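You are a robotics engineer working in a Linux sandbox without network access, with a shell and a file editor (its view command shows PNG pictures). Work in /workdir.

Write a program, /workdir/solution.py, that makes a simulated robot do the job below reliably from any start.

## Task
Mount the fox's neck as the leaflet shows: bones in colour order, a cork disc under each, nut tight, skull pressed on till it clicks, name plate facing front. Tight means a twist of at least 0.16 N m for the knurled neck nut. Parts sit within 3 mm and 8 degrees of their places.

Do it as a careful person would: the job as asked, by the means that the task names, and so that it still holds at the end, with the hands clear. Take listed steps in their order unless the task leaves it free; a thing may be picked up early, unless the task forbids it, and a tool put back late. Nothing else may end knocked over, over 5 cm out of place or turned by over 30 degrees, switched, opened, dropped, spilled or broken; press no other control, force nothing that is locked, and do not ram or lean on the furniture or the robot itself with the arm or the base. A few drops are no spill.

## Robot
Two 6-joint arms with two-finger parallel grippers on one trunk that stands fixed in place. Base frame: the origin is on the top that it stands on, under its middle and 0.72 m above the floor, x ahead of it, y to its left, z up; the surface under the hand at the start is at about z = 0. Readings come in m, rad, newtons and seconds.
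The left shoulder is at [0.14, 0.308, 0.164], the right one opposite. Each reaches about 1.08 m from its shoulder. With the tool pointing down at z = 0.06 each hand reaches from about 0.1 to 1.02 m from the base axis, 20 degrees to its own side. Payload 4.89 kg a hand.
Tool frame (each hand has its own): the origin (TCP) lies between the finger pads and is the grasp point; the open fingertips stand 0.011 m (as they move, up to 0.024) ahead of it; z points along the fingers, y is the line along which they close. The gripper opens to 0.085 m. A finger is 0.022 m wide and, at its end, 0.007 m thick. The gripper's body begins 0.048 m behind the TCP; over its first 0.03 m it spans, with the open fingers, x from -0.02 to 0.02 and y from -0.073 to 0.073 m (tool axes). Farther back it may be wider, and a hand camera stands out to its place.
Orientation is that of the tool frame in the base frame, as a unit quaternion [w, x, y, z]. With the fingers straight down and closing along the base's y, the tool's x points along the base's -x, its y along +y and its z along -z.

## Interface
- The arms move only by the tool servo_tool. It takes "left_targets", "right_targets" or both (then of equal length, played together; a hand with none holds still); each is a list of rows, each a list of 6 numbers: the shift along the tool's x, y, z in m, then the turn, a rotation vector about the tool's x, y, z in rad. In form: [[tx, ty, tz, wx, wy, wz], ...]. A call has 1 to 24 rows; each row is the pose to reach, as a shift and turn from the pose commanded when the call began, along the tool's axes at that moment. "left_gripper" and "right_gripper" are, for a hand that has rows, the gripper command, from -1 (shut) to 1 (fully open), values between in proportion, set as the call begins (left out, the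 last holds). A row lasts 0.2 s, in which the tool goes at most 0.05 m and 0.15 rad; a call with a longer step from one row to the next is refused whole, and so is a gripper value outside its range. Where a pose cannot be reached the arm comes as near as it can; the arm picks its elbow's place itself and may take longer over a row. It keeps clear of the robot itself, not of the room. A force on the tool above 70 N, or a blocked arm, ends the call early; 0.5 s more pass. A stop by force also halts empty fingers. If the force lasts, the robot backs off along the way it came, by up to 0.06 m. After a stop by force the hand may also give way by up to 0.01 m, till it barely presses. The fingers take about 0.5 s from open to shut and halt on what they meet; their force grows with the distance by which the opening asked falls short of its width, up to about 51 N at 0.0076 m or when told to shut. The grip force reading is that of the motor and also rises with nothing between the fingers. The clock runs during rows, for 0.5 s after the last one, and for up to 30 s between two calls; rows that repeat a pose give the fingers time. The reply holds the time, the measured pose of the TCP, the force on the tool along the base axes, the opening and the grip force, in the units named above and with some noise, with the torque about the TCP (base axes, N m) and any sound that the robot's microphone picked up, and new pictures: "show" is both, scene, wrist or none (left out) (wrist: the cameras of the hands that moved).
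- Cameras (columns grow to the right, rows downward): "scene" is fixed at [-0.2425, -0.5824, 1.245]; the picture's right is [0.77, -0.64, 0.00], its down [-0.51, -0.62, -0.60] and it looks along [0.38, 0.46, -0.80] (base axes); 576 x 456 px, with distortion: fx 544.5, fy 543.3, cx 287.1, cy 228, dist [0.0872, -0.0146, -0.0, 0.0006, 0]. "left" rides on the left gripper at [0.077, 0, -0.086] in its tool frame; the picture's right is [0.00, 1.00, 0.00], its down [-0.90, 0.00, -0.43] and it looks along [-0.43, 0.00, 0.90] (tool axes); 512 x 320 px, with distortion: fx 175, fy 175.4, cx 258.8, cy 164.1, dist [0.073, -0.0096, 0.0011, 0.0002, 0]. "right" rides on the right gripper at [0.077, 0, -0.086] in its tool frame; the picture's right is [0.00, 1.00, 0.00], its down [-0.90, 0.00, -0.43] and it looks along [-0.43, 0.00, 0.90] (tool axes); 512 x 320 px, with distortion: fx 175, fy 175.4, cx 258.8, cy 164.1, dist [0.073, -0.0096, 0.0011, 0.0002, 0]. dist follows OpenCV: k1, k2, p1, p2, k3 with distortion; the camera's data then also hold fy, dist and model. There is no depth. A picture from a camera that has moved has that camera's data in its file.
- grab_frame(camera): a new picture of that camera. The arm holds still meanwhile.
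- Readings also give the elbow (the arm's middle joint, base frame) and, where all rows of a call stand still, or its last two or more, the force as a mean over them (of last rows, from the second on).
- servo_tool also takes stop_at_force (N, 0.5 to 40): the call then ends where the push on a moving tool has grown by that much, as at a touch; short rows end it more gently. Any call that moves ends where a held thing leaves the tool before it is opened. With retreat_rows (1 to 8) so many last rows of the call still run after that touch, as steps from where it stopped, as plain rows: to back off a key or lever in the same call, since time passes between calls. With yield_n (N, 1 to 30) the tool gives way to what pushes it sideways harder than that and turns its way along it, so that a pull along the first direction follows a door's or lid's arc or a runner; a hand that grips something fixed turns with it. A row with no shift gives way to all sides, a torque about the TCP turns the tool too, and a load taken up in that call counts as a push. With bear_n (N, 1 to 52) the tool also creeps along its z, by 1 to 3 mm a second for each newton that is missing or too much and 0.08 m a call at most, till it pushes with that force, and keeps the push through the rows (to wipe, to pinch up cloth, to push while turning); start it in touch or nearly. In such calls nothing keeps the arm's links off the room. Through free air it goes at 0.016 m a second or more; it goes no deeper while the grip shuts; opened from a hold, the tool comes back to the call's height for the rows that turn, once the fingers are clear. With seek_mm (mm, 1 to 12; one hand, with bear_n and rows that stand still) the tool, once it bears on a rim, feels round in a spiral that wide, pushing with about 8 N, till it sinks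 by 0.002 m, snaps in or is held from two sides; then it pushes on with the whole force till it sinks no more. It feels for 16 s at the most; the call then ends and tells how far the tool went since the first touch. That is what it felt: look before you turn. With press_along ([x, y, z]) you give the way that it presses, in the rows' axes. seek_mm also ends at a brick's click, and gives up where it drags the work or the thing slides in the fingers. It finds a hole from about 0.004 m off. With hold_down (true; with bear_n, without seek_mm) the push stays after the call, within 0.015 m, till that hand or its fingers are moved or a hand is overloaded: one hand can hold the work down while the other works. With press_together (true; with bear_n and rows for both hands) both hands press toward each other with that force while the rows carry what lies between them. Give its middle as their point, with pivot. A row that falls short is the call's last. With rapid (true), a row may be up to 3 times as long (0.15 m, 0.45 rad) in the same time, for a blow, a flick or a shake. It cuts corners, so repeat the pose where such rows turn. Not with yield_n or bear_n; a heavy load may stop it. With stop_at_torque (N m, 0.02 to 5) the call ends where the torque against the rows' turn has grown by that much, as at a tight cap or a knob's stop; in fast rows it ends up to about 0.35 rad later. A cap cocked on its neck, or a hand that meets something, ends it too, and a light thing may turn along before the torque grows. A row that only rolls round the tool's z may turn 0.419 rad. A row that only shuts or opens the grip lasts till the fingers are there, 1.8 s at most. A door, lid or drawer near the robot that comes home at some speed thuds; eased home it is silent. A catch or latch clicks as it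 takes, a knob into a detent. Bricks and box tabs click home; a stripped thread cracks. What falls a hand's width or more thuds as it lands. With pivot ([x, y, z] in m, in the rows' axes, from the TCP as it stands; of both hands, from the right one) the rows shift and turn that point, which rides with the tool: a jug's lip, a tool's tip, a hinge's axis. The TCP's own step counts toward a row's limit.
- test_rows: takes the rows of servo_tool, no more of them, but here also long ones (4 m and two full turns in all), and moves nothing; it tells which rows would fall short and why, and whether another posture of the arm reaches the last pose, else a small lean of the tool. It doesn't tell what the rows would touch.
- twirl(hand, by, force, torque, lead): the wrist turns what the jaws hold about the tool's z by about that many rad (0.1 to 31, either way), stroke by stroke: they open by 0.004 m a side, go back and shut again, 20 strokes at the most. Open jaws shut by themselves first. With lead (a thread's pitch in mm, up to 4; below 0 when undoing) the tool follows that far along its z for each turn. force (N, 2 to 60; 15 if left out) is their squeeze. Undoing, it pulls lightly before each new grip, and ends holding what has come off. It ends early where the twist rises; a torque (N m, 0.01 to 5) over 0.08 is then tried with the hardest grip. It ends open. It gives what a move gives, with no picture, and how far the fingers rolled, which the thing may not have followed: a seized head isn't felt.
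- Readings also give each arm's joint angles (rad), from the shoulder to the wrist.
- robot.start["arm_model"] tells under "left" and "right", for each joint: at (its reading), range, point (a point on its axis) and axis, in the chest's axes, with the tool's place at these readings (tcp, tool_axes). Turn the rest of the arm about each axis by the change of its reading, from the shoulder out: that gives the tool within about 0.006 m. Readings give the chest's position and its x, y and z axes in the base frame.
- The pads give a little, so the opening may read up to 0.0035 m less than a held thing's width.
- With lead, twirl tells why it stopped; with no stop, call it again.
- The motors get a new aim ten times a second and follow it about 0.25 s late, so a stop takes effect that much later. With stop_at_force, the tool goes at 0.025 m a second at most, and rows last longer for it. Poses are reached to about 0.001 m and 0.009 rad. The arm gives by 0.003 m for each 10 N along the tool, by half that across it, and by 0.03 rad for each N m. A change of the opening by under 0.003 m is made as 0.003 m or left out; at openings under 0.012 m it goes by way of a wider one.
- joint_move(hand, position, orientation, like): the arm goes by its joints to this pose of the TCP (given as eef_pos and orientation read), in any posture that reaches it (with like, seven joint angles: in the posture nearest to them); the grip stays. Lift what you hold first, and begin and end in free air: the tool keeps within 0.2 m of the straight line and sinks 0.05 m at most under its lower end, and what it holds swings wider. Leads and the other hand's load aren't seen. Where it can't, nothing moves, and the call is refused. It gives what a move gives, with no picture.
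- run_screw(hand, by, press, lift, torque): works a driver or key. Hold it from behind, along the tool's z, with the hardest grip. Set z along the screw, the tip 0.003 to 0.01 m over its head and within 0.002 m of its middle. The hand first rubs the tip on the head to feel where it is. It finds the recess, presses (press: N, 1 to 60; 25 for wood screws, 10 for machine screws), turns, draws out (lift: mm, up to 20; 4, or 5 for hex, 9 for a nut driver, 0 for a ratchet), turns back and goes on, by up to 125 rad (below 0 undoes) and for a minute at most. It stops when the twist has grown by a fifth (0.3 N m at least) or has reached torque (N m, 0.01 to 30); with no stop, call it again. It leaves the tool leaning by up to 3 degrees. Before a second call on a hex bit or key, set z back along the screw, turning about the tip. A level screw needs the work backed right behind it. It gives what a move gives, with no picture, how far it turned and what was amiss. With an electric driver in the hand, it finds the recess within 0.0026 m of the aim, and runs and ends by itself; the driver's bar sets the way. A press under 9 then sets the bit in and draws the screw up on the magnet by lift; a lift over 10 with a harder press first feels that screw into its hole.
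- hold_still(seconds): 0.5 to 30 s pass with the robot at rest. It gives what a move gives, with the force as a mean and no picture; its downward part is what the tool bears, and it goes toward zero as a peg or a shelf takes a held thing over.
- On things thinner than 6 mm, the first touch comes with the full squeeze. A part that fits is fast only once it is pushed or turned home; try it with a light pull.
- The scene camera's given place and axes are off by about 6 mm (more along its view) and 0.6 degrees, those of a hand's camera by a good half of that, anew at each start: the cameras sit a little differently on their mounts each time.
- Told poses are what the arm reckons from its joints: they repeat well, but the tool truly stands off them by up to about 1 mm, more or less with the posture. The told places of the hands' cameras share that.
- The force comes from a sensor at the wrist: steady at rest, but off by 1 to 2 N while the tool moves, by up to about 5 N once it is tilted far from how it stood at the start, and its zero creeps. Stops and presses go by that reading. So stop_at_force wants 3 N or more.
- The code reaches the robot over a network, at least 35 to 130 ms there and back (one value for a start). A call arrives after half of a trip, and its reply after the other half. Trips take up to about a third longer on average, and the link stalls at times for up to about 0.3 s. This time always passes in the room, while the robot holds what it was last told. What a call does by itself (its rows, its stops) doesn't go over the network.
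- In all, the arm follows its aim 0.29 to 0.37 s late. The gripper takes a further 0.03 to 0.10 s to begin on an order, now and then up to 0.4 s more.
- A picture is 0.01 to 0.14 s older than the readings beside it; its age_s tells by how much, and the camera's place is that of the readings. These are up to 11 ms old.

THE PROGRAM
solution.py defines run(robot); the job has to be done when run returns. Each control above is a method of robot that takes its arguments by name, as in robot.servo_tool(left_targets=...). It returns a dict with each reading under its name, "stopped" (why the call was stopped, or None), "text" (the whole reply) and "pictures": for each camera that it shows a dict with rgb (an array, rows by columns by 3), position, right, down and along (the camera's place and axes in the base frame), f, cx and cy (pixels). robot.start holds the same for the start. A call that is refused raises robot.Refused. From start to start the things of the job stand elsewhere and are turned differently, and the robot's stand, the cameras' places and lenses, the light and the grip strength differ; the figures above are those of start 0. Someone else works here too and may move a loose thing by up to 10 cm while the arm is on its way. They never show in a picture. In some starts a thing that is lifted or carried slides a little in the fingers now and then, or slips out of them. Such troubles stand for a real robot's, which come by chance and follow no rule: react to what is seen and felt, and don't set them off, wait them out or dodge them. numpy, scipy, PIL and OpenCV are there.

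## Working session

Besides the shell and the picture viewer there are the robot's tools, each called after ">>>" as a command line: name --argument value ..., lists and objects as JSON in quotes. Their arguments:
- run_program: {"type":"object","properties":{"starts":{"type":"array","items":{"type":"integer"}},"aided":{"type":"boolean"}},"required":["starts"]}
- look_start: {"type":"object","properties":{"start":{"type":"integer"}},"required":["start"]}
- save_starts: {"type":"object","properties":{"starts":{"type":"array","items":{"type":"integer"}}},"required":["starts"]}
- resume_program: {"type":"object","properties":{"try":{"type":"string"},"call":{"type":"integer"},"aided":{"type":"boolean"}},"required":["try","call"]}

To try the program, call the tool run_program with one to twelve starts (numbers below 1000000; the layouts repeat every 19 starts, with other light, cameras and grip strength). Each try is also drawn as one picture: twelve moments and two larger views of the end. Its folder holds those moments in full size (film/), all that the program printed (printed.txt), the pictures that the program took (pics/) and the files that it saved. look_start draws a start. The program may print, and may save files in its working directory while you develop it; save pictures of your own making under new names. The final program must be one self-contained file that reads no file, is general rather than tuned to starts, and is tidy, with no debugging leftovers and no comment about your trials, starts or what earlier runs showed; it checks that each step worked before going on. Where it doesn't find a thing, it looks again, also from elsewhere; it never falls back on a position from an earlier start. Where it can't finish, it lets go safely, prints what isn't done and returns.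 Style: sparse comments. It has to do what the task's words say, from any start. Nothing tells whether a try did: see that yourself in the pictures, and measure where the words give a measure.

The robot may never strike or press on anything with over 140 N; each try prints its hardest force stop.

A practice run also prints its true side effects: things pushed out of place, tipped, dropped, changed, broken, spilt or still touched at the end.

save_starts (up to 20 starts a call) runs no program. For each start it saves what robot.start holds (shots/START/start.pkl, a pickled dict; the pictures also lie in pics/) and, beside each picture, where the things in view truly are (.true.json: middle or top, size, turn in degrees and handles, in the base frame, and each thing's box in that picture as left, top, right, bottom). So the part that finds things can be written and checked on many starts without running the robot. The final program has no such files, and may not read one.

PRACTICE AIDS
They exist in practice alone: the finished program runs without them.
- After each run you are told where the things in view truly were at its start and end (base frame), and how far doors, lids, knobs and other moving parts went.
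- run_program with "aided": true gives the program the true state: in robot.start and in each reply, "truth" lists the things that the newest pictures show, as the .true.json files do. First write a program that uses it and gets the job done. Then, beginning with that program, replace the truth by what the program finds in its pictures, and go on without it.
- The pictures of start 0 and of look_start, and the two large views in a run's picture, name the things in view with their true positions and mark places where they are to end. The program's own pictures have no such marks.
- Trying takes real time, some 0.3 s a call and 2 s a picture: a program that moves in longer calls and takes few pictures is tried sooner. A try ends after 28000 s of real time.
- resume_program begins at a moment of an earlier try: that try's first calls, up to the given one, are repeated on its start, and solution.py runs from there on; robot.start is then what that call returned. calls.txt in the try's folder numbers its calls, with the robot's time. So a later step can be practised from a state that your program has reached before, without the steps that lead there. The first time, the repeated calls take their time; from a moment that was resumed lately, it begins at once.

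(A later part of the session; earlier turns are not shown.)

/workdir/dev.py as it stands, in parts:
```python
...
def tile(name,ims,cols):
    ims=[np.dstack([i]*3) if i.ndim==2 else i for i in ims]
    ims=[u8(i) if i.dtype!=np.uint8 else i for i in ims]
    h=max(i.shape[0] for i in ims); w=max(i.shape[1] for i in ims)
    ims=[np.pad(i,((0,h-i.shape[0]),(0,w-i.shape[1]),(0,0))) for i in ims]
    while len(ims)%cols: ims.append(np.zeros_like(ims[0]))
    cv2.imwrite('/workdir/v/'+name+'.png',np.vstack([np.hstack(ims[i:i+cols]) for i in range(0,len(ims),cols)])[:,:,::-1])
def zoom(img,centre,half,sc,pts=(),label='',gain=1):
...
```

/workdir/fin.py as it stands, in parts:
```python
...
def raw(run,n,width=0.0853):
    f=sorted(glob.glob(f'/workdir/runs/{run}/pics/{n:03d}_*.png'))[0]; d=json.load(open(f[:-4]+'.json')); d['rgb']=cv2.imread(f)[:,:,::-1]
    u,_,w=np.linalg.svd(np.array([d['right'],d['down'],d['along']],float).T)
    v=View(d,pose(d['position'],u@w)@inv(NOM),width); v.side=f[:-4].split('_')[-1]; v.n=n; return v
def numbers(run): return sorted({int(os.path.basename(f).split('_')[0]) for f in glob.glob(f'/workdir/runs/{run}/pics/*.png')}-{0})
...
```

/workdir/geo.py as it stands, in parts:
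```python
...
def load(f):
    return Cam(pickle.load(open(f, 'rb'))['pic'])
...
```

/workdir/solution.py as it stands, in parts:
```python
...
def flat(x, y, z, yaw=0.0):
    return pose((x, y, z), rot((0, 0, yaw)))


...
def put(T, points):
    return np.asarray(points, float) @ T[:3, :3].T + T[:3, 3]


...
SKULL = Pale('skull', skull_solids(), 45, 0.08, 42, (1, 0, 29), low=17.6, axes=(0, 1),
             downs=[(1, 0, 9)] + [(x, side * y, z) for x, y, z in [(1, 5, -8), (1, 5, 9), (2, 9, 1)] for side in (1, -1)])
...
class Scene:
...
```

>>> run_program --starts '[67,68,69,70,71,72,73,74,75,76,77,78]'

```text
start 67: the program ran to its end; ended at 1270 s after 535 calls; force stops 0; side effects: none; picture: runs/044_start67/film.png
truly, at the start (base frame, m): slate plinth middle [0.29, 0.11, 0.126], turned -90.0 degrees; wooden collar middle [0.372, 0.423, 0.018], turned 65.0 degrees; cork disc middle [0.22, 0.275, 0.02], turned -90.0 degrees; purple neck bone middle [0.367, -0.401, 0.018], turned -90.0 degrees; cork disc middle [0.22, 0.335, 0.02], turned -90.0 degrees; blue neck bone middle [0.291, -0.308, 0.018], turned -90.0 degrees; cork disc middle [0.22, 0.395, 0.02], turned -90.0 degrees; teal neck bone middle [0.443, -0.305, 0.018], turned -90.0 degrees; cork disc middle [0.28, 0.275, 0.02], turned -90.0 degrees; green neck bone middle [0.215, -0.303, 0.018], turned -90.0 degrees; cork disc middle [0.28, 0.335, 0.02], turned -90.0 degrees; yellow neck bone middle [0.367, -0.302, 0.018], turned -90.0 degrees; cork disc middle [0.28, 0.395, 0.02], turned -90.0 degrees; orange neck bone middle [0.215, -0.389, 0.018], turned -90.0 degrees; cork disc middle [0.34, 0.275, 0.02], turned -90.0 degrees; red neck bone middle [0.215, -0.206, 0.018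], turned -90.0 degrees
truly, at the end (base frame, m): slate plinth middle [0.29, 0.11, 0.126], turned -90.0 degrees; wooden collar middle [0.3, 0.079, 0.042], turned 93.0 degrees; purple neck bone middle [0.301, 0.057, 0.063], turned -90.0 degrees; blue neck bone middle [0.3, 0.061, 0.084], turned -90.0 degrees; teal neck bone middle [0.3, 0.064, 0.105], turned -89.0 degrees; green neck bone middle [0.3, 0.067, 0.126], turned -90.0 degrees; yellow neck bone middle [0.3, 0.067, 0.147], turned -90.0 degrees; orange neck bone middle [0.3, 0.069, 0.167], turned -90.0 degrees; red neck bone middle [0.3, 0.064, 0.188], turned -89.0 degrees; pink neck bone middle [0.3, 0.072, 0.209], turned -90.0 degrees; fox name plate middle [0.246, 0.11, 0.039], turned -90.0 degrees; knurled neck nut middle [0.3, 0.08, 0.226], turned -83.0 degrees; vixen skull middle [0.3, 0.127, 0.255], turned -90.0 degrees; blue duster middle [0.594, -0.447, 0.02], its own corners [[0.572, -0.443, 0.001], [0.545, -0.52, 0.005], [0.686, -0.473, 0.001], [0.594, -0.355, 0.005]], 26% lying open; fox neck leaflet middle [0.603, 0.292, 0.133], turned -91.0 degrees
Done.

start 68: the program ran to its end; ended at 1172 s after 513 calls; force stops 0; side effects: none; picture: runs/044_start68/film.png
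truly, at the start (base frame, m): slate plinth middle [0.29, 0.11, 0.126], turned -90.0 degrees; wooden collar middle [0.397, 0.334, 0.018], turned 73.0 degrees; cork disc middle [0.22, 0.275, 0.02], turned -90.0 degrees; purple neck bone middle [0.367, -0.401, 0.018], turned -90.0 degrees; cork disc middle [0.22, 0.335, 0.02], turned -90.0 degrees; blue neck bone middle [0.291, -0.308, 0.018], turned -90.0 degrees; cork disc middle [0.22, 0.395, 0.02], turned -90.0 degrees; teal neck bone middle [0.46, -0.314, 0.018], turned -70.0 degrees; cork disc middle [0.28, 0.275, 0.02], turned -90.0 degrees; green neck bone middle [0.215, -0.303, 0.018], turned -90.0 degrees; cork disc middle [0.28, 0.335, 0.02], turned -90.0 degrees; yellow neck bone middle [0.357, -0.307, 0.018], turned 157.0 degrees; cork disc middle [0.28, 0.395, 0.02], turned -90.0 degrees; orange neck bone middle [0.215, -0.389, 0.018], turned -90.0 degrees; cork disc middle [0.34, 0.275, 0.02], turned -90.0 degrees; red neck bone middle [0.215, -0.206, 0.018], turned -90.0 degrees
truly, at the end (base frame, m): slate plinth middle [0.29, 0.11, 0.126], turned -90.0 degrees; wooden collar middle [0.301, 0.079, 0.042], turned 81.0 degrees; purple neck bone middle [0.3, 0.057, 0.063], turned -91.0 degrees; blue neck bone middle [0.301, 0.062, 0.084], turned -90.0 degrees; teal neck bone middle [0.3, 0.064, 0.105], turned -90.0 degrees; green neck bone middle [0.301, 0.066, 0.126], turned -90.0 degrees; yellow neck bone middle [0.3, 0.068, 0.147], turned -90.0 degrees; orange neck bone middle [0.3, 0.069, 0.167], turned -90.0 degrees; red neck bone middle [0.3, 0.064, 0.188], turned -90.0 degrees; pink neck bone middle [0.3, 0.072, 0.209], turned -90.0 degrees; fox name plate middle [0.246, 0.109, 0.039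], turned -91.0 degrees; vixen skull middle [0.3, 0.127, 0.255], turned -90.0 degrees; blue duster middle [0.594, -0.447, 0.02], its own corners [[0.572, -0.443, 0.001], [0.545, -0.52, 0.005], [0.686, -0.473, 0.001], [0.594, -0.355, 0.005]], 26% lying open
Done.

start 69: the program ran to its end; ended at 1169 s after 509 calls; force stops 0; side effects: none; picture: runs/044_start69/film.png
truly, at the start (base frame, m): slate plinth middle [0.29, 0.11, 0.126], turned -90.0 degrees; wooden collar middle [0.413, 0.412, 0.018], turned -28.0 degrees; cork disc middle [0.22, 0.275, 0.02], turned -90.0 degrees; purple neck bone middle [0.367, -0.401, 0.018], turned -90.0 degrees; cork disc middle [0.22, 0.335, 0.02], turned -90.0 degrees; blue neck bone middle [0.291, -0.308, 0.018], turned -90.0 degrees; cork disc middle [0.22, 0.395, 0.02], turned -90.0 degrees; teal neck bone middle [0.443, -0.305, 0.018], turned -90.0 degrees; cork disc middle [0.28, 0.275, 0.02], turned -90.0 degrees; green neck bone middle [0.215, -0.303, 0.018], turned -90.0 degrees; cork disc middle [0.28, 0.335, 0.02], turned -90.0 degrees; yellow neck bone middle [0.367, -0.302, 0.018], turned -90.0 degrees; cork disc middle [0.28, 0.395, 0.02], turned -90.0 degrees; orange neck bone middle [0.215, -0.389, 0.018], turned -90.0 degrees; cork disc middle [0.34, 0.275, 0.02], turned -90.0 degrees; red neck bone middle [0.215, -0.206, 0.018], turned -90.0 degrees
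truly, at the end (base frame, m): slate plinth middle [0.29, 0.11, 0.126], turned -90.0 degrees; wooden collar middle [0.301, 0.08, 0.042], turned -35.0 degrees; cork disc middle [0.301, 0.079, 0.199], turned -54.0 degrees; purple neck bone middle [0.3, 0.057, 0.063], turned -90.0 degrees; cork disc middle [0.3, 0.079, 0.178], turned -55.0 degrees; blue neck bone middle [0.301, 0.061, 0.084], turned -90.0 degrees; cork disc middle [0.3, 0.079, 0.157], turned -41.0 degrees; teal neck bone middle [0.3, 0.064, 0.105], turned -90.0 degrees; cork disc middle [0.3, 0.081, 0.136], turned -43.0 degrees; green neck bone middle [0.3, 0.067, 0.126], turned -89.0 degrees; cork disc middle [0.301, 0.08, 0.115], turned -54.0 degrees; yellow neck bone middle [0.3, 0.068, 0.147], turned -90.0 degrees; cork disc middle [0.301, 0.08, 0.095], turned -41.0 degrees; orange neck bone middle [0.301, 0.068, 0.167], turned -90.0 degrees; cork disc middle [0.3, 0.08, 0.074], turned -40.0 degrees; red neck bone middle [0.3, 0.064, 0.188], turned -90.0 degrees
Done.

start 70: the program ran to its end; ended at 1337 s after 578 calls; force stops 0; side effects: none; picture: runs/044_start70/film.png
truly, at the start (base frame, m): slate plinth middle [0.29, 0.11, 0.126], turned -90.0 degrees; wooden collar middle [0.333, 0.4, 0.018], turned -108.0 degrees; cork disc middle [0.22, 0.275, 0.02], turned -90.0 degrees; purple neck bone middle [0.367, -0.401, 0.018], turned -90.0 degrees; cork disc middle [0.22, 0.335, 0.02], turned -90.0 degrees; blue neck bone middle [0.291, -0.308, 0.018], turned -90.0 degrees; cork disc middle [0.22, 0.395, 0.02], turned -90.0 degrees; teal neck bone middle [0.443, -0.305, 0.018], turned -90.0 degrees; cork disc middle [0.28, 0.275, 0.02], turned -90.0 degrees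; green neck bone middle [0.215, -0.303, 0.018], turned -90.0 degrees; cork disc middle [0.28, 0.335, 0.02], turned -90.0 degrees; yellow neck bone middle [0.373, -0.312, 0.018], turned -10.0 degrees; cork disc middle [0.28, 0.395, 0.02], turned -90.0 degrees; orange neck bone middle [0.215, -0.389, 0.018], turned -90.0 degrees; cork disc middle [0.34, 0.275, 0.02], turned -90.0 degrees; red neck bone middle [0.215, -0.206, 0.018], turned -90.0 degrees
truly, at the end (base frame, m): slate plinth middle [0.29, 0.11, 0.126], turned -90.0 degrees; wooden collar middle [0.3, 0.08, 0.042], turned -86.0 degrees; cork disc middle [0.3, 0.08, 0.199], turned -41.0 degrees; purple neck bone middle [0.301, 0.057, 0.063], turned -90.0 degrees; cork disc middle [0.3, 0.08, 0.178], turned -40.0 degrees; blue neck bone middle [0.301, 0.061, 0.084], turned -90.0 degrees; cork disc middle [0.3, 0.079, 0.157], turned -39.0 degrees; teal neck bone middle [0.301, 0.064, 0.105], turned -90.0 degrees; cork disc middle [0.3, 0.079, 0.136], turned -39.0 degrees; green neck bone middle [0.3, 0.066, 0.126], turned -90.0 degrees; cork disc middle [0.301, 0.08, 0.115], turned -40.0 degrees; yellow neck bone middle [0.301, 0.068, 0.147], turned -90.0 degrees; cork disc middle [0.301, 0.08, 0.095], turned -40.0 degrees; orange neck bone middle [0.3, 0.068, 0.167], turned -90.0 degrees; cork disc middle [0.301, 0.079, 0.074], turned -38.0 degrees; red neck bone middle [0.3, 0.064, 0.188], turned -90.0 degrees
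Done.

start 71: the program ran to its end; ended at 1265 s after 526 calls; force stops 0; side effects: none; picture: runs/044_start71/film.png
truly, at the start (base frame, m): slate plinth middle [0.29, 0.11, 0.126], turned -90.0 degrees; wooden collar middle [0.366, 0.418, 0.018], turned 175.0 degrees; cork disc middle [0.22, 0.275, 0.02], turned -90.0 degrees; purple neck bone middle [0.367, -0.401, 0.018], turned -90.0 degrees; cork disc middle [0.22, 0.335, 0.02], turned -90.0 degrees; blue neck bone middle [0.291, -0.308, 0.018], turned -90.0 degrees; cork disc middle [0.22, 0.395, 0.02], turned -90.0 degrees; teal neck bone middle [0.468, -0.294, 0.018], turned 53.0 degrees; cork disc middle [0.28, 0.275, 0.02], turned -90.0 degrees; green neck bone middle [0.215, -0.303, 0.018], turned -90.0 degrees; cork disc middle [0.28, 0.335, 0.02], turned -90.0 degrees; yellow neck bone middle [0.363, -0.298, 0.018], turned 107.0 degrees; cork disc middle [0.28, 0.395, 0.02], turned -90.0 degrees; orange neck bone middle [0.215, -0.389, 0.018], turned -90.0 degrees; cork disc middle [0.34, 0.275, 0.02], turned -90.0 degrees; red neck bone middle [0.215, -0.206, 0.018], turned -90.0 degrees
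truly, at the end (base frame, m): slate plinth middle [0.29, 0.109, 0.126], turned -90.0 degrees; wooden collar middle [0.301, 0.08, 0.042], turned -160.0 degrees; cork disc middle [0.3, 0.079, 0.199], turned 73.0 degrees; purple neck bone middle [0.301, 0.057, 0.063], turned -89.0 degrees; cork disc middle [0.3, 0.079, 0.178], turned 73.0 degrees; blue neck bone middle [0.3, 0.061, 0.084], turned -90.0 degrees; cork disc middle [0.301, 0.079, 0.157], turned -39.0 degrees; teal neck bone middle [0.3, 0.064, 0.105], turned -90.0 degrees; cork disc middle [0.301, 0.079, 0.136], turned -99.0 degrees; green neck bone middle [0.3, 0.066, 0.126], turned -90.0 degrees; cork disc middle [0.3, 0.079, 0.115], turned -99.0 degrees; yellow neck bone middle [0.3, 0.067, 0.147], turned -90.0 degrees; cork disc middle [0.299, 0.079, 0.095], turned 37.0 degrees; orange neck bone middle [0.3, 0.068, 0.167], turned -90.0 degrees; cork disc middle [0.301, 0.079, 0.074], turned -38.0 degrees; red neck bone middle [0.3, 0.064, 0.188], turned -90.0 degrees
Done.

start 72: the program ran to its end; ended at 1233 s after 526 calls; force stops 0; side effects: none; picture: runs/044_start72/film.png
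truly, at the start (base frame, m): slate plinth middle [0.29, 0.11, 0.126], turned -90.0 degrees; wooden collar middle [0.424, 0.323, 0.018], turned -112.0 degrees; cork disc middle [0.22, 0.275, 0.02], turned -90.0 degrees; purple neck bone middle [0.367, -0.401, 0.018], turned -90.0 degrees; cork disc middle [0.22, 0.335, 0.02], turned -90.0 degrees; blue neck bone middle [0.291, -0.308, 0.018], turned -90.0 degrees; cork disc middle [0.22, 0.395, 0.02], turned -90.0 degrees; teal neck bone middle [0.443, -0.305, 0.018], turned -90.0 degrees; cork disc middle [0.28, 0.275, 0.02], turned -90.0 degrees; green neck bone middle [0.215, -0.303, 0.018], turned -90.0 degrees; cork disc middle [0.28, 0.335, 0.02], turned -90.0 degrees; yellow neck bone middle [0.37, -0.29, 0.018], turned 165.0 degrees; cork disc middle [0.28, 0.395, 0.02], turned -90.0 degrees; orange neck bone middle [0.215, -0.389, 0.018], turned -90.0 degrees; cork disc middle [0.34, 0.275, 0.02], turned -90.0 degrees; red neck bone middle [0.21, -0.182, 0.018], turned -179.0 degrees
truly, at the end (base frame, m): slate plinth middle [0.29, 0.11, 0.126], turned -90.0 degrees; wooden collar middle [0.3, 0.08, 0.042], turned -122.0 degrees; purple neck bone middle [0.301, 0.057, 0.063], turned -90.0 degrees; blue neck bone middle [0.301, 0.061, 0.084], turned -89.0 degrees; teal neck bone middle [0.3, 0.065, 0.105], turned -89.0 degrees; green neck bone middle [0.3, 0.066, 0.126], turned -89.0 degrees; yellow neck bone middle [0.3, 0.068, 0.147], turned -90.0 degrees; orange neck bone middle [0.3, 0.068, 0.167], turned -90.0 degrees; red neck bone middle [0.3, 0.064, 0.188], turned -90.0 degrees; pink neck bone middle [0.3, 0.072, 0.209], turned -90.0 degrees; fox name plate middle [0.247, 0.11, 0.039],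 turned -90.0 degrees; knurled neck nut middle [0.3, 0.08, 0.226], turned 39.0 degrees; vixen skull middle [0.3, 0.127, 0.255], turned -90.0 degrees; blue duster middle [0.594, -0.447, 0.02], its own corners [[0.572, -0.443, 0.001], [0.545, -0.52, 0.005], [0.686, -0.473, 0.001], [0.594, -0.355, 0.005]], 26% lying open
Done.

start 73: the program ran to its end; ended at 1185 s after 531 calls; force stops 0; side effects: none; picture: runs/044_start73/film.png
truly, at the start (base frame, m): slate plinth middle [0.29, 0.11, 0.126], turned -90.0 degrees; wooden collar middle [0.412, 0.407, 0.018], turned -119.0 degrees; cork disc middle [0.22, 0.275, 0.02], turned -90.0 degrees; purple neck bone middle [0.367, -0.401, 0.018], turned -90.0 degrees; cork disc middle [0.22, 0.335, 0.02], turned -90.0 degrees; blue neck bone middle [0.291, -0.308, 0.018], turned -90.0 degrees; cork disc middle [0.22, 0.395, 0.02], turned -90.0 degrees; teal neck bone middle [0.443, -0.305, 0.018], turned -90.0 degrees; cork disc middle [0.28, 0.275, 0.02], turned -90.0 degrees; green neck bone middle [0.215, -0.303, 0.018], turned -90.0 degrees; cork disc middle [0.28, 0.335, 0.02], turned -90.0 degrees; yellow neck bone middle [0.367, -0.302, 0.018], turned -90.0 degrees; cork disc middle [0.28, 0.395, 0.02], turned -90.0 degrees; orange neck bone middle [0.215, -0.389, 0.018], turned -90.0 degrees; cork disc middle [0.34, 0.275, 0.02], turned -90.0 degrees; red neck bone middle [0.215, -0.206, 0.018], turned -90.0 degrees
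truly, at the end (base frame, m): slate plinth middle [0.29, 0.109, 0.126], turned -90.0 degrees; wooden collar middle [0.301, 0.079, 0.042], turned -125.0 degrees; cork disc middle [0.3, 0.079, 0.199], turned -38.0 degrees; purple neck bone middle [0.3, 0.056, 0.063], turned -90.0 degrees; cork disc middle [0.3, 0.079, 0.178], turned -38.0 degrees; blue neck bone middle [0.3, 0.061, 0.084], turned -91.0 degrees; cork disc middle [0.3, 0.079, 0.157], turned -39.0 degrees; teal neck bone middle [0.3, 0.064, 0.105], turned -90.0 degrees; cork disc middle [0.301, 0.08, 0.136], turned -40.0 degrees; green neck bone middle [0.3, 0.066, 0.126], turned -90.0 degrees; cork disc middle [0.3, 0.08, 0.115], turned -86.0 degrees; yellow neck bone middle [0.3, 0.068, 0.147], turned -90.0 degrees; cork disc middle [0.301, 0.08, 0.095], turned -39.0 degrees; orange neck bone middle [0.3, 0.068, 0.167], turned -91.0 degrees; cork disc middle [0.301, 0.08, 0.074], turned -39.0 degrees; red neck bone middle [0.3, 0.064, 0.188], turned -90.0 degrees
Done.

start 74: the program ran to its end; ended at 1400 s after 587 calls; force stops 0; side effects: none; picture: runs/044_start74/film.png
truly, at the start (base frame, m): slate plinth middle [0.29, 0.11, 0.126], turned -90.0 degrees; wooden collar middle [0.406, 0.292, 0.018], turned -78.0 degrees; cork disc middle [0.22, 0.275, 0.02], turned -90.0 degrees; purple neck bone middle [0.367, -0.401, 0.018], turned -90.0 degrees; cork disc middle [0.22, 0.335, 0.02], turned -90.0 degrees; blue neck bone middle [0.291, -0.308, 0.018], turned -90.0 degrees; cork disc middle [0.22, 0.395, 0.02], turned -90.0 degrees; teal neck bone middle [0.443, -0.305, 0.018], turned -90.0 degrees; cork disc middle [0.28, 0.275, 0.02], turned -90.0 degrees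; green neck bone middle [0.215, -0.303, 0.018], turned -90.0 degrees; cork disc middle [0.28, 0.335, 0.02], turned -90.0 degrees; yellow neck bone middle [0.356, -0.313, 0.018], turned -57.0 degrees; cork disc middle [0.28, 0.395, 0.02], turned -90.0 degrees; orange neck bone middle [0.215, -0.389, 0.018], turned -90.0 degrees; cork disc middle [0.34, 0.275, 0.02], turned -90.0 degrees; red neck bone middle [0.215, -0.206, 0.018], turned -90.0 degrees
truly, at the end (base frame, m): slate plinth middle [0.29, 0.11, 0.126], turned -90.0 degrees; wooden collar middle [0.3, 0.08, 0.042], turned -70.0 degrees; cork disc middle [0.3, 0.079, 0.199], turned 132.0 degrees; purple neck bone middle [0.3, 0.057, 0.063], turned -90.0 degrees; blue neck bone middle [0.3, 0.062, 0.084], turned -90.0 degrees; cork disc middle [0.3, 0.08, 0.157], turned -41.0 degrees; teal neck bone middle [0.3, 0.065, 0.105], turned -90.0 degrees; cork disc middle [0.3, 0.08, 0.136], turned -42.0 degrees; green neck bone middle [0.3, 0.067, 0.126], turned -90.0 degrees; cork disc middle [0.301, 0.079, 0.115], turned -39.0 degrees; yellow neck bone middle [0.3, 0.068, 0.147], turned -90.0 degrees; cork disc middle [0.301, 0.08, 0.095], turned 36.0 degrees; orange neck bone middle [0.3, 0.068, 0.167], turned -90.0 degrees; red neck bone middle [0.3, 0.064, 0.188], turned -90.0 degrees; pink neck bone middle [0.3, 0.072, 0.209], turned -90.0 degrees; fox name plate middle [0.246, 0.11, 0.039], turned -90.0 degrees
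cork disc: it slipped out of the fingers
Done.

start 75: the program ran to its end; ended at 1262 s after 545 calls; force stops 0; side effects: none; picture: runs/044_start75/film.png
truly, at the start (base frame, m): slate plinth middle [0.29, 0.11, 0.126], turned -90.0 degrees; wooden collar middle [0.406, 0.305, 0.018], turned -145.0 degrees; cork disc middle [0.22, 0.275, 0.02], turned -90.0 degrees; purple neck bone middle [0.367, -0.401, 0.018], turned -90.0 degrees; cork disc middle [0.22, 0.335, 0.02], turned -90.0 degrees; blue neck bone middle [0.291, -0.308, 0.018], turned -90.0 degrees; cork disc middle [0.22, 0.395, 0.02], turned -90.0 degrees; teal neck bone middle [0.443, -0.305, 0.018], turned -90.0 degrees; cork disc middle [0.28, 0.275, 0.02], turned -90.0 degrees; green neck bone middle [0.215, -0.303, 0.018], turned -90.0 degrees; cork disc middle [0.28, 0.335, 0.02], turned -90.0 degrees; yellow neck bone middle [0.367, -0.302, 0.018], turned -90.0 degrees; cork disc middle [0.28, 0.395, 0.02], turned -90.0 degrees; orange neck bone middle [0.215, -0.389, 0.018], turned -90.0 degrees; cork disc middle [0.34, 0.275, 0.02], turned -90.0 degrees; cork disc middle [0.34, 0.335, 0.02], turned -90.0 degrees
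truly, at the end (base frame, m): slate plinth middle [0.29, 0.109, 0.126], turned -90.0 degrees; teal neck bone middle [0.3, 0.064, 0.105], turned -91.0 degrees; green neck bone middle [0.3, 0.066, 0.126], turned -90.0 degrees; yellow neck bone middle [0.301, 0.067, 0.147], turned -90.0 degrees; orange neck bone middle [0.3, 0.068, 0.167], turned -90.0 degrees; red neck bone middle [0.3, 0.064, 0.188], turned -90.0 degrees; pink neck bone middle [0.3, 0.072, 0.209], turned -90.0 degrees; fox name plate middle [0.246, 0.11, 0.039], turned -90.0 degrees; knurled neck nut middle [0.3, 0.079, 0.226], turned 64.0 degrees; vixen skull middle [0.3, 0.127, 0.255], turned -90.0 degrees; blue duster middle [0.594, -0.447, 0.02], its own corners [[0.572, -0.443, 0.001], [0.545, -0.52, 0.005], [0.686, -0.473, 0.001], [0.594, -0.355, 0.005]], 26% lying open
Done.

start 76: the program ran to its end; ended at 1221 s after 528 calls; force stops 0; side effects: none; picture: runs/044_start76/film.png
truly, at the start (base frame, m): slate plinth middle [0.29, 0.11, 0.126], turned -90.0 degrees; wooden collar middle [0.363, 0.394, 0.018], turned -58.0 degrees; cork disc middle [0.22, 0.275, 0.02], turned -90.0 degrees; purple neck bone middle [0.367, -0.401, 0.018], turned -90.0 degrees; cork disc middle [0.22, 0.335, 0.02], turned -90.0 degrees; blue neck bone middle [0.291, -0.308, 0.018], turned -90.0 degrees; cork disc middle [0.22, 0.395, 0.02], turned -90.0 degrees; teal neck bone middle [0.443, -0.305, 0.018], turned -90.0 degrees; cork disc middle [0.28, 0.275, 0.02], turned -90.0 degrees; green neck bone middle [0.215, -0.303, 0.018], turned -90.0 degrees; cork disc middle [0.28, 0.335, 0.02], turned -90.0 degrees; yellow neck bone middle [0.367, -0.302, 0.018], turned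 -90.0 degrees; cork disc middle [0.28, 0.395, 0.02], turned -90.0 degrees; orange neck bone middle [0.215, -0.389, 0.018], turned -90.0 degrees; cork disc middle [0.34, 0.275, 0.02], turned -90.0 degrees; red neck bone middle [0.215, -0.206, 0.018], turned -90.0 degrees
truly, at the end (base frame, m): slate plinth middle [0.29, 0.11, 0.126], turned -90.0 degrees; wooden collar middle [0.3, 0.08, 0.042], turned -35.0 degrees; purple neck bone middle [0.3, 0.057, 0.063], turned -91.0 degrees; blue neck bone middle [0.3, 0.061, 0.084], turned -90.0 degrees; teal neck bone middle [0.3, 0.064, 0.105], turned -90.0 degrees; green neck bone middle [0.3, 0.066, 0.126], turned -90.0 degrees; yellow neck bone middle [0.3, 0.067, 0.147], turned -90.0 degrees; orange neck bone middle [0.3, 0.068, 0.167], turned -90.0 degrees; red neck bone middle [0.3, 0.064, 0.188], turned -90.0 degrees; pink neck bone middle [0.3, 0.072, 0.209], turned -91.0 degrees; fox name plate middle [0.246, 0.11, 0.039], turned -90.0 degrees; knurled neck nut middle [0.3, 0.08, 0.226], turned 147.0 degrees; vixen skull middle [0.3, 0.127, 0.255], turned -90.0 degrees; blue duster middle [0.594, -0.447, 0.02], its own corners [[0.572, -0.443, 0.001], [0.545, -0.52, 0.005], [0.686, -0.473, 0.001], [0.594, -0.355, 0.005]], 26% lying open
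Done.

start 77: the program ran to its end; ended at 1123 s after 478 calls; force stops 0; side effects: none; picture: runs/044_start77/film.png
truly, at the start (base frame, m): slate plinth middle [0.29, 0.11, 0.126], turned -90.0 degrees; wooden collar middle [0.454, 0.299, 0.018], turned -108.0 degrees; cork disc middle [0.22, 0.275, 0.02], turned -90.0 degrees; purple neck bone middle [0.367, -0.401, 0.018], turned -90.0 degrees; cork disc middle [0.22, 0.335, 0.02], turned -90.0 degrees; blue neck bone middle [0.291, -0.308, 0.018], turned -90.0 degrees; cork disc middle [0.22, 0.395, 0.02], turned -90.0 degrees; teal neck bone middle [0.443, -0.305, 0.018], turned -90.0 degrees; cork disc middle [0.28, 0.275, 0.02], turned -90.0 degrees; green neck bone middle [0.215, -0.303, 0.018], turned -90.0 degrees; cork disc middle [0.28, 0.335, 0.02], turned -90.0 degrees; yellow neck bone middle [0.367, -0.302, 0.018], turned -90.0 degrees; cork disc middle [0.28, 0.395, 0.02], turned -90.0 degrees; orange neck bone middle [0.215, -0.389, 0.018], turned -90.0 degrees; cork disc middle [0.34, 0.275, 0.02], turned -90.0 degrees; red neck bone middle [0.215, -0.206, 0.018], turned -90.0 degrees
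truly, at the end (base frame, m): slate plinth middle [0.29, 0.11, 0.126], turned -90.0 degrees; wooden collar middle [0.3, 0.08, 0.042], turned -121.0 degrees; purple neck bone middle [0.3, 0.058, 0.063], turned -90.0 degrees; blue neck bone middle [0.3, 0.062, 0.084], turned -90.0 degrees; teal neck bone middle [0.3, 0.065, 0.105], turned -90.0 degrees; green neck bone middle [0.301, 0.067, 0.126], turned -90.0 degrees; yellow neck bone middle [0.301, 0.068, 0.147], turned -89.0 degrees; orange neck bone middle [0.3, 0.069, 0.167], turned -90.0 degrees; red neck bone middle [0.3, 0.064, 0.188], turned -90.0 degrees; pink neck bone middle [0.3, 0.072, 0.209], turned -92.0 degrees; fox name plate middle [0.247, 0.11, 0.039], turned -90.0 degrees; vixen skull middle [0.301, 0.127, 0.255], turned -91.0 degrees; blue duster middle [0.594, -0.447, 0.02], its own corners [[0.572, -0.443, 0.001], [0.545, -0.52, 0.005], [0.686, -0.473, 0.001], [0.594, -0.355, 0.005]], 26% lying open; fox neck leaflet middle [0.599, 0.264, 0.133], turned -91.0 degrees
Done.

start 78: the program ran to its end; ended at 1301 s after 578 calls; force stops 0; side effects: none; picture: runs/044_start78/film.png
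truly, at the start (base frame, m): slate plinth middle [0.29, 0.11, 0.126], turned -90.0 degrees; wooden collar middle [0.433, 0.396, 0.018], turned -109.0 degrees; cork disc middle [0.22, 0.275, 0.02], turned -90.0 degrees; purple neck bone middle [0.358, -0.38, 0.018], turned -102.0 degrees; cork disc middle [0.22, 0.335, 0.02], turned -90.0 degrees; blue neck bone middle [0.291, -0.308, 0.018], turned -90.0 degrees; cork disc middle [0.22, 0.395, 0.02], turned -90.0 degrees; teal neck bone middle [0.443, -0.305, 0.018], turned -90.0 degrees; cork disc middle [0.28, 0.275, 0.02], turned -90.0 degrees; green neck bone middle [0.215, -0.303, 0.018], turned -90.0 degrees; cork disc middle [0.28, 0.335, 0.02], turned -90.0 degrees; yellow neck bone middle [0.367, -0.302, 0.018], turned -90.0 degrees; cork disc middle [0.28, 0.395, 0.02], turned -90.0 degrees; cork disc middle [0.34, 0.275, 0.02], turned -90.0 degrees; red neck bone middle [0.215, -0.206, 0.018], turned -90.0 degrees; cork disc middle [0.34, 0.335, 0.02], turned -90.0 degrees
truly, at the end (base frame, m): slate plinth middle [0.29, 0.11, 0.126], turned -90.0 degrees; wooden collar middle [0.3, 0.08, 0.042], turned -124.0 degrees; purple neck bone middle [0.3, 0.057, 0.063], turned -90.0 degrees; blue neck bone middle [0.3, 0.061, 0.084], turned -90.0 degrees; teal neck bone middle [0.3, 0.064, 0.105], turned -90.0 degrees; green neck bone middle [0.3, 0.067, 0.126], turned -90.0 degrees; yellow neck bone middle [0.3, 0.068, 0.147], turned -89.0 degrees; orange neck bone middle [0.3, 0.069, 0.167], turned -90.0 degrees; red neck bone middle [0.3, 0.064, 0.188], turned -90.0 degrees; pink neck bone middle [0.3, 0.072, 0.209], turned -90.0 degrees; fox name plate middle [0.246, 0.11, 0.039], turned -90.0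 degrees; knurled neck nut middle [0.3, 0.08, 0.226], turned -151.0 degrees; vixen skull middle [0.3, 0.127, 0.255], turned -90.0 degrees; blue duster middle [0.594, -0.447, 0.02], its own corners [[0.572, -0.443, 0.001], [0.545, -0.52, 0.005], [0.686, -0.473, 0.001], [0.594, -0.355, 0.005]], 26% lying open
name plate: it slipped out of the fingers
nut: it slipped out of the fingers
Done.
```

```bash
cd /workdir; cp solution.py solution_044.py; cat q6.py; python q6.py 044 67 68 69 70 71 72 73 74 75 76 77 78 2>&1 | head
```

```text
from fin import *
import sys
ims=[]
for k in map(int,sys.argv[2:]):
    run=f'{sys.argv[1]}_start{k}'; ns=numbers(run); V=[raw(run,n) for n in ns[-60:]]
    r=[v for v in V if v.side=='right' and norm(v.tool[:2,3]-[.3,.08])<.01][-1]
    ims.append(zoom(r.raw,r.project(np.array([.3,.08,.16])),55,2.9,(),f'{k} {r.n}',1.5))
    f=sorted(glob.glob(f'/workdir/runs/{run}/film/*.png'))[-1]; im=cv2.imread(f)[:,:,::-1]; h,w=im.shape[:2]
    ims.append(cv2.resize(im[h//2-130:h//2+130,w//2-130:w//2+130],(319,319)))
tile('c',ims,4)
```

View /workdir/v/c.png

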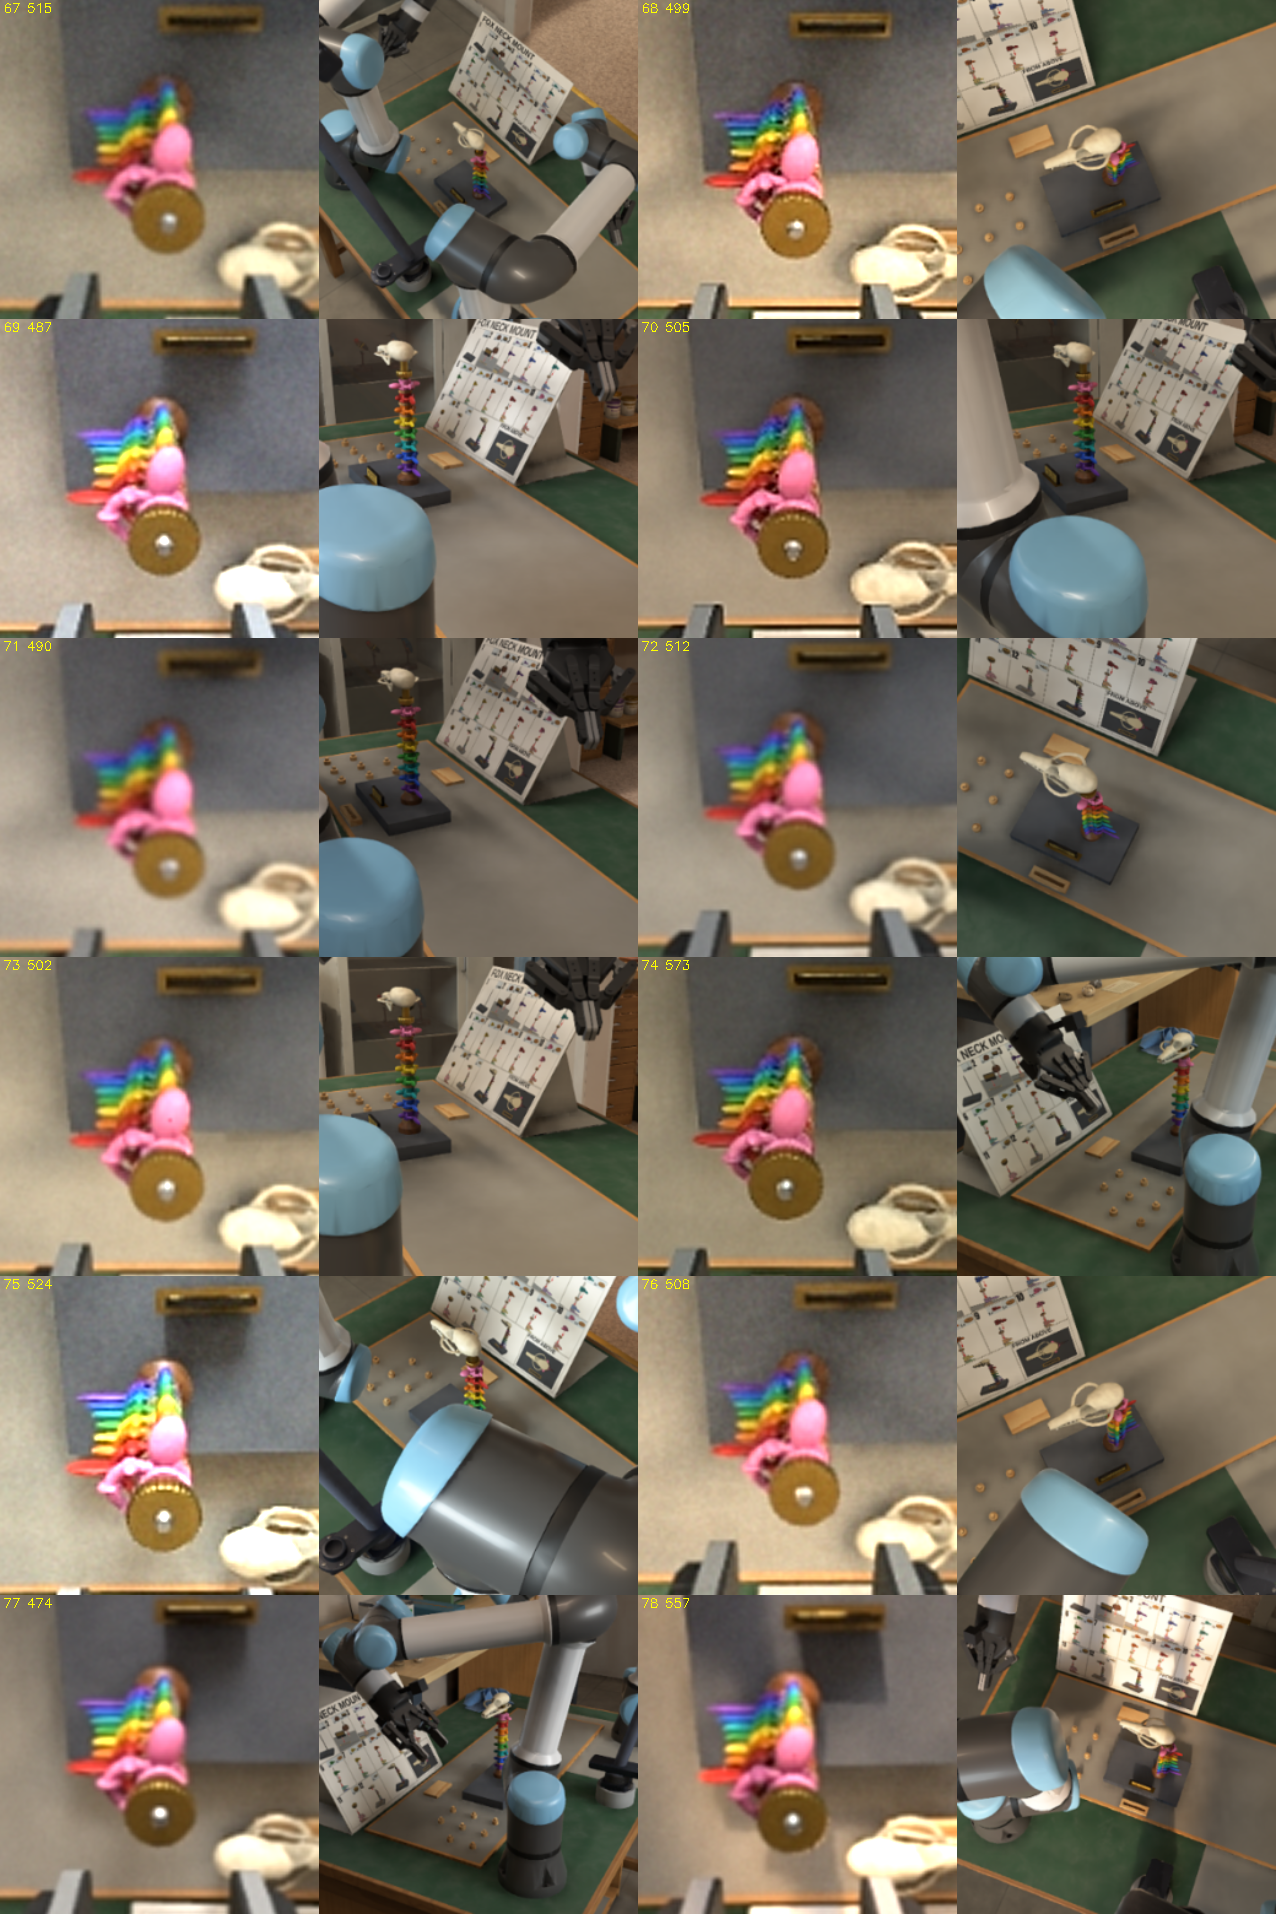

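```bash
cd /workdir; cat > q12.py <<'E'
from fin import *
top,bot=[],[]
for k in (69,70,71,73,74):
    run=f'044_start{k}'; d=json.load(open(f'runs/{run}/pics/000_scene.json'))
    im=cv2.imread(sorted(glob.glob(f'runs/{run}/film/*.png'))[-1])[:,:,::-1]; s0=cv2.imread(f'runs/{run}/pics/000_scene.png'); sc=im.shape[0]/s0.shape[0]; off=np.array([(im.shape[1]-s0.shape[1]*sc)/2,0])
    R=np.array([d['right'],d['down'],d['along']],float); K=np.array([[d['f'],0,d['cx']],[0,d.get('fy',d['f']),d['cy']],[0,0,1]])
    pr=lambda P:cv2.projectPoints((np.atleast_2d(P)-d['position'])@R.T,np.zeros(3),np.zeros(3),K,np.array(d.get('dist',[0]*5),float))[0][:,0]*sc+off
    seat=flat(.29,.11,.033)@Scene().seat(SKULL)
    top.append(zoom(im/255,pr([.3,.11,.245])[0],38,4,[pr(put(seat,np.array([[x,0,.02] for x in np.arange(-.01,.11,.01)])))],str(k),1.3))
    bot.append(zoom(im/255,pr([.246,.11,.045])[0],25.4,6,(),str(k),1.8))
tile('c',top+bot,5)
E
python q12.py 2>&1 | head; cmp solution.py runs/044_start78/solution.py && echo same; cat runs/044_start*/printed.txt | sort | uniq -c
```

```text
same
     12 Done.
      1 cork disc: it slipped out of the fingers
      1 name plate: it slipped out of the fingers
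      1 nut: it slipped out of the fingers
```

View /workdir/v/c.png

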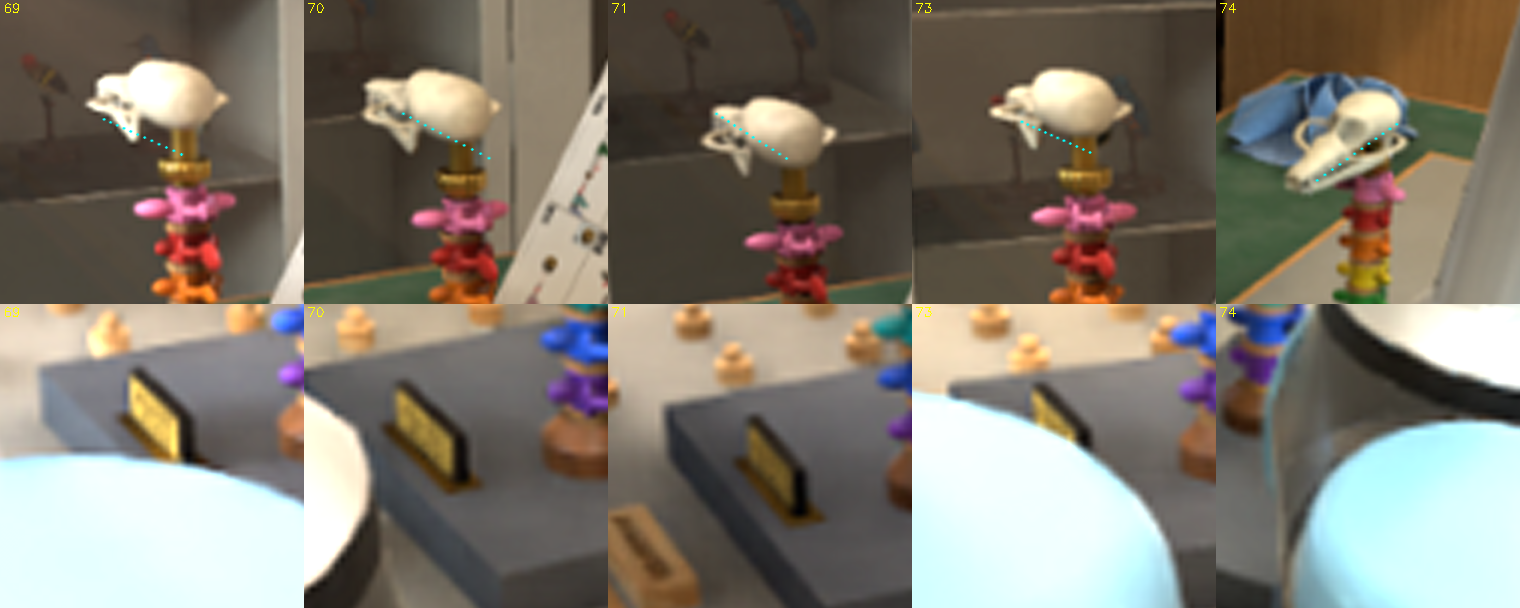

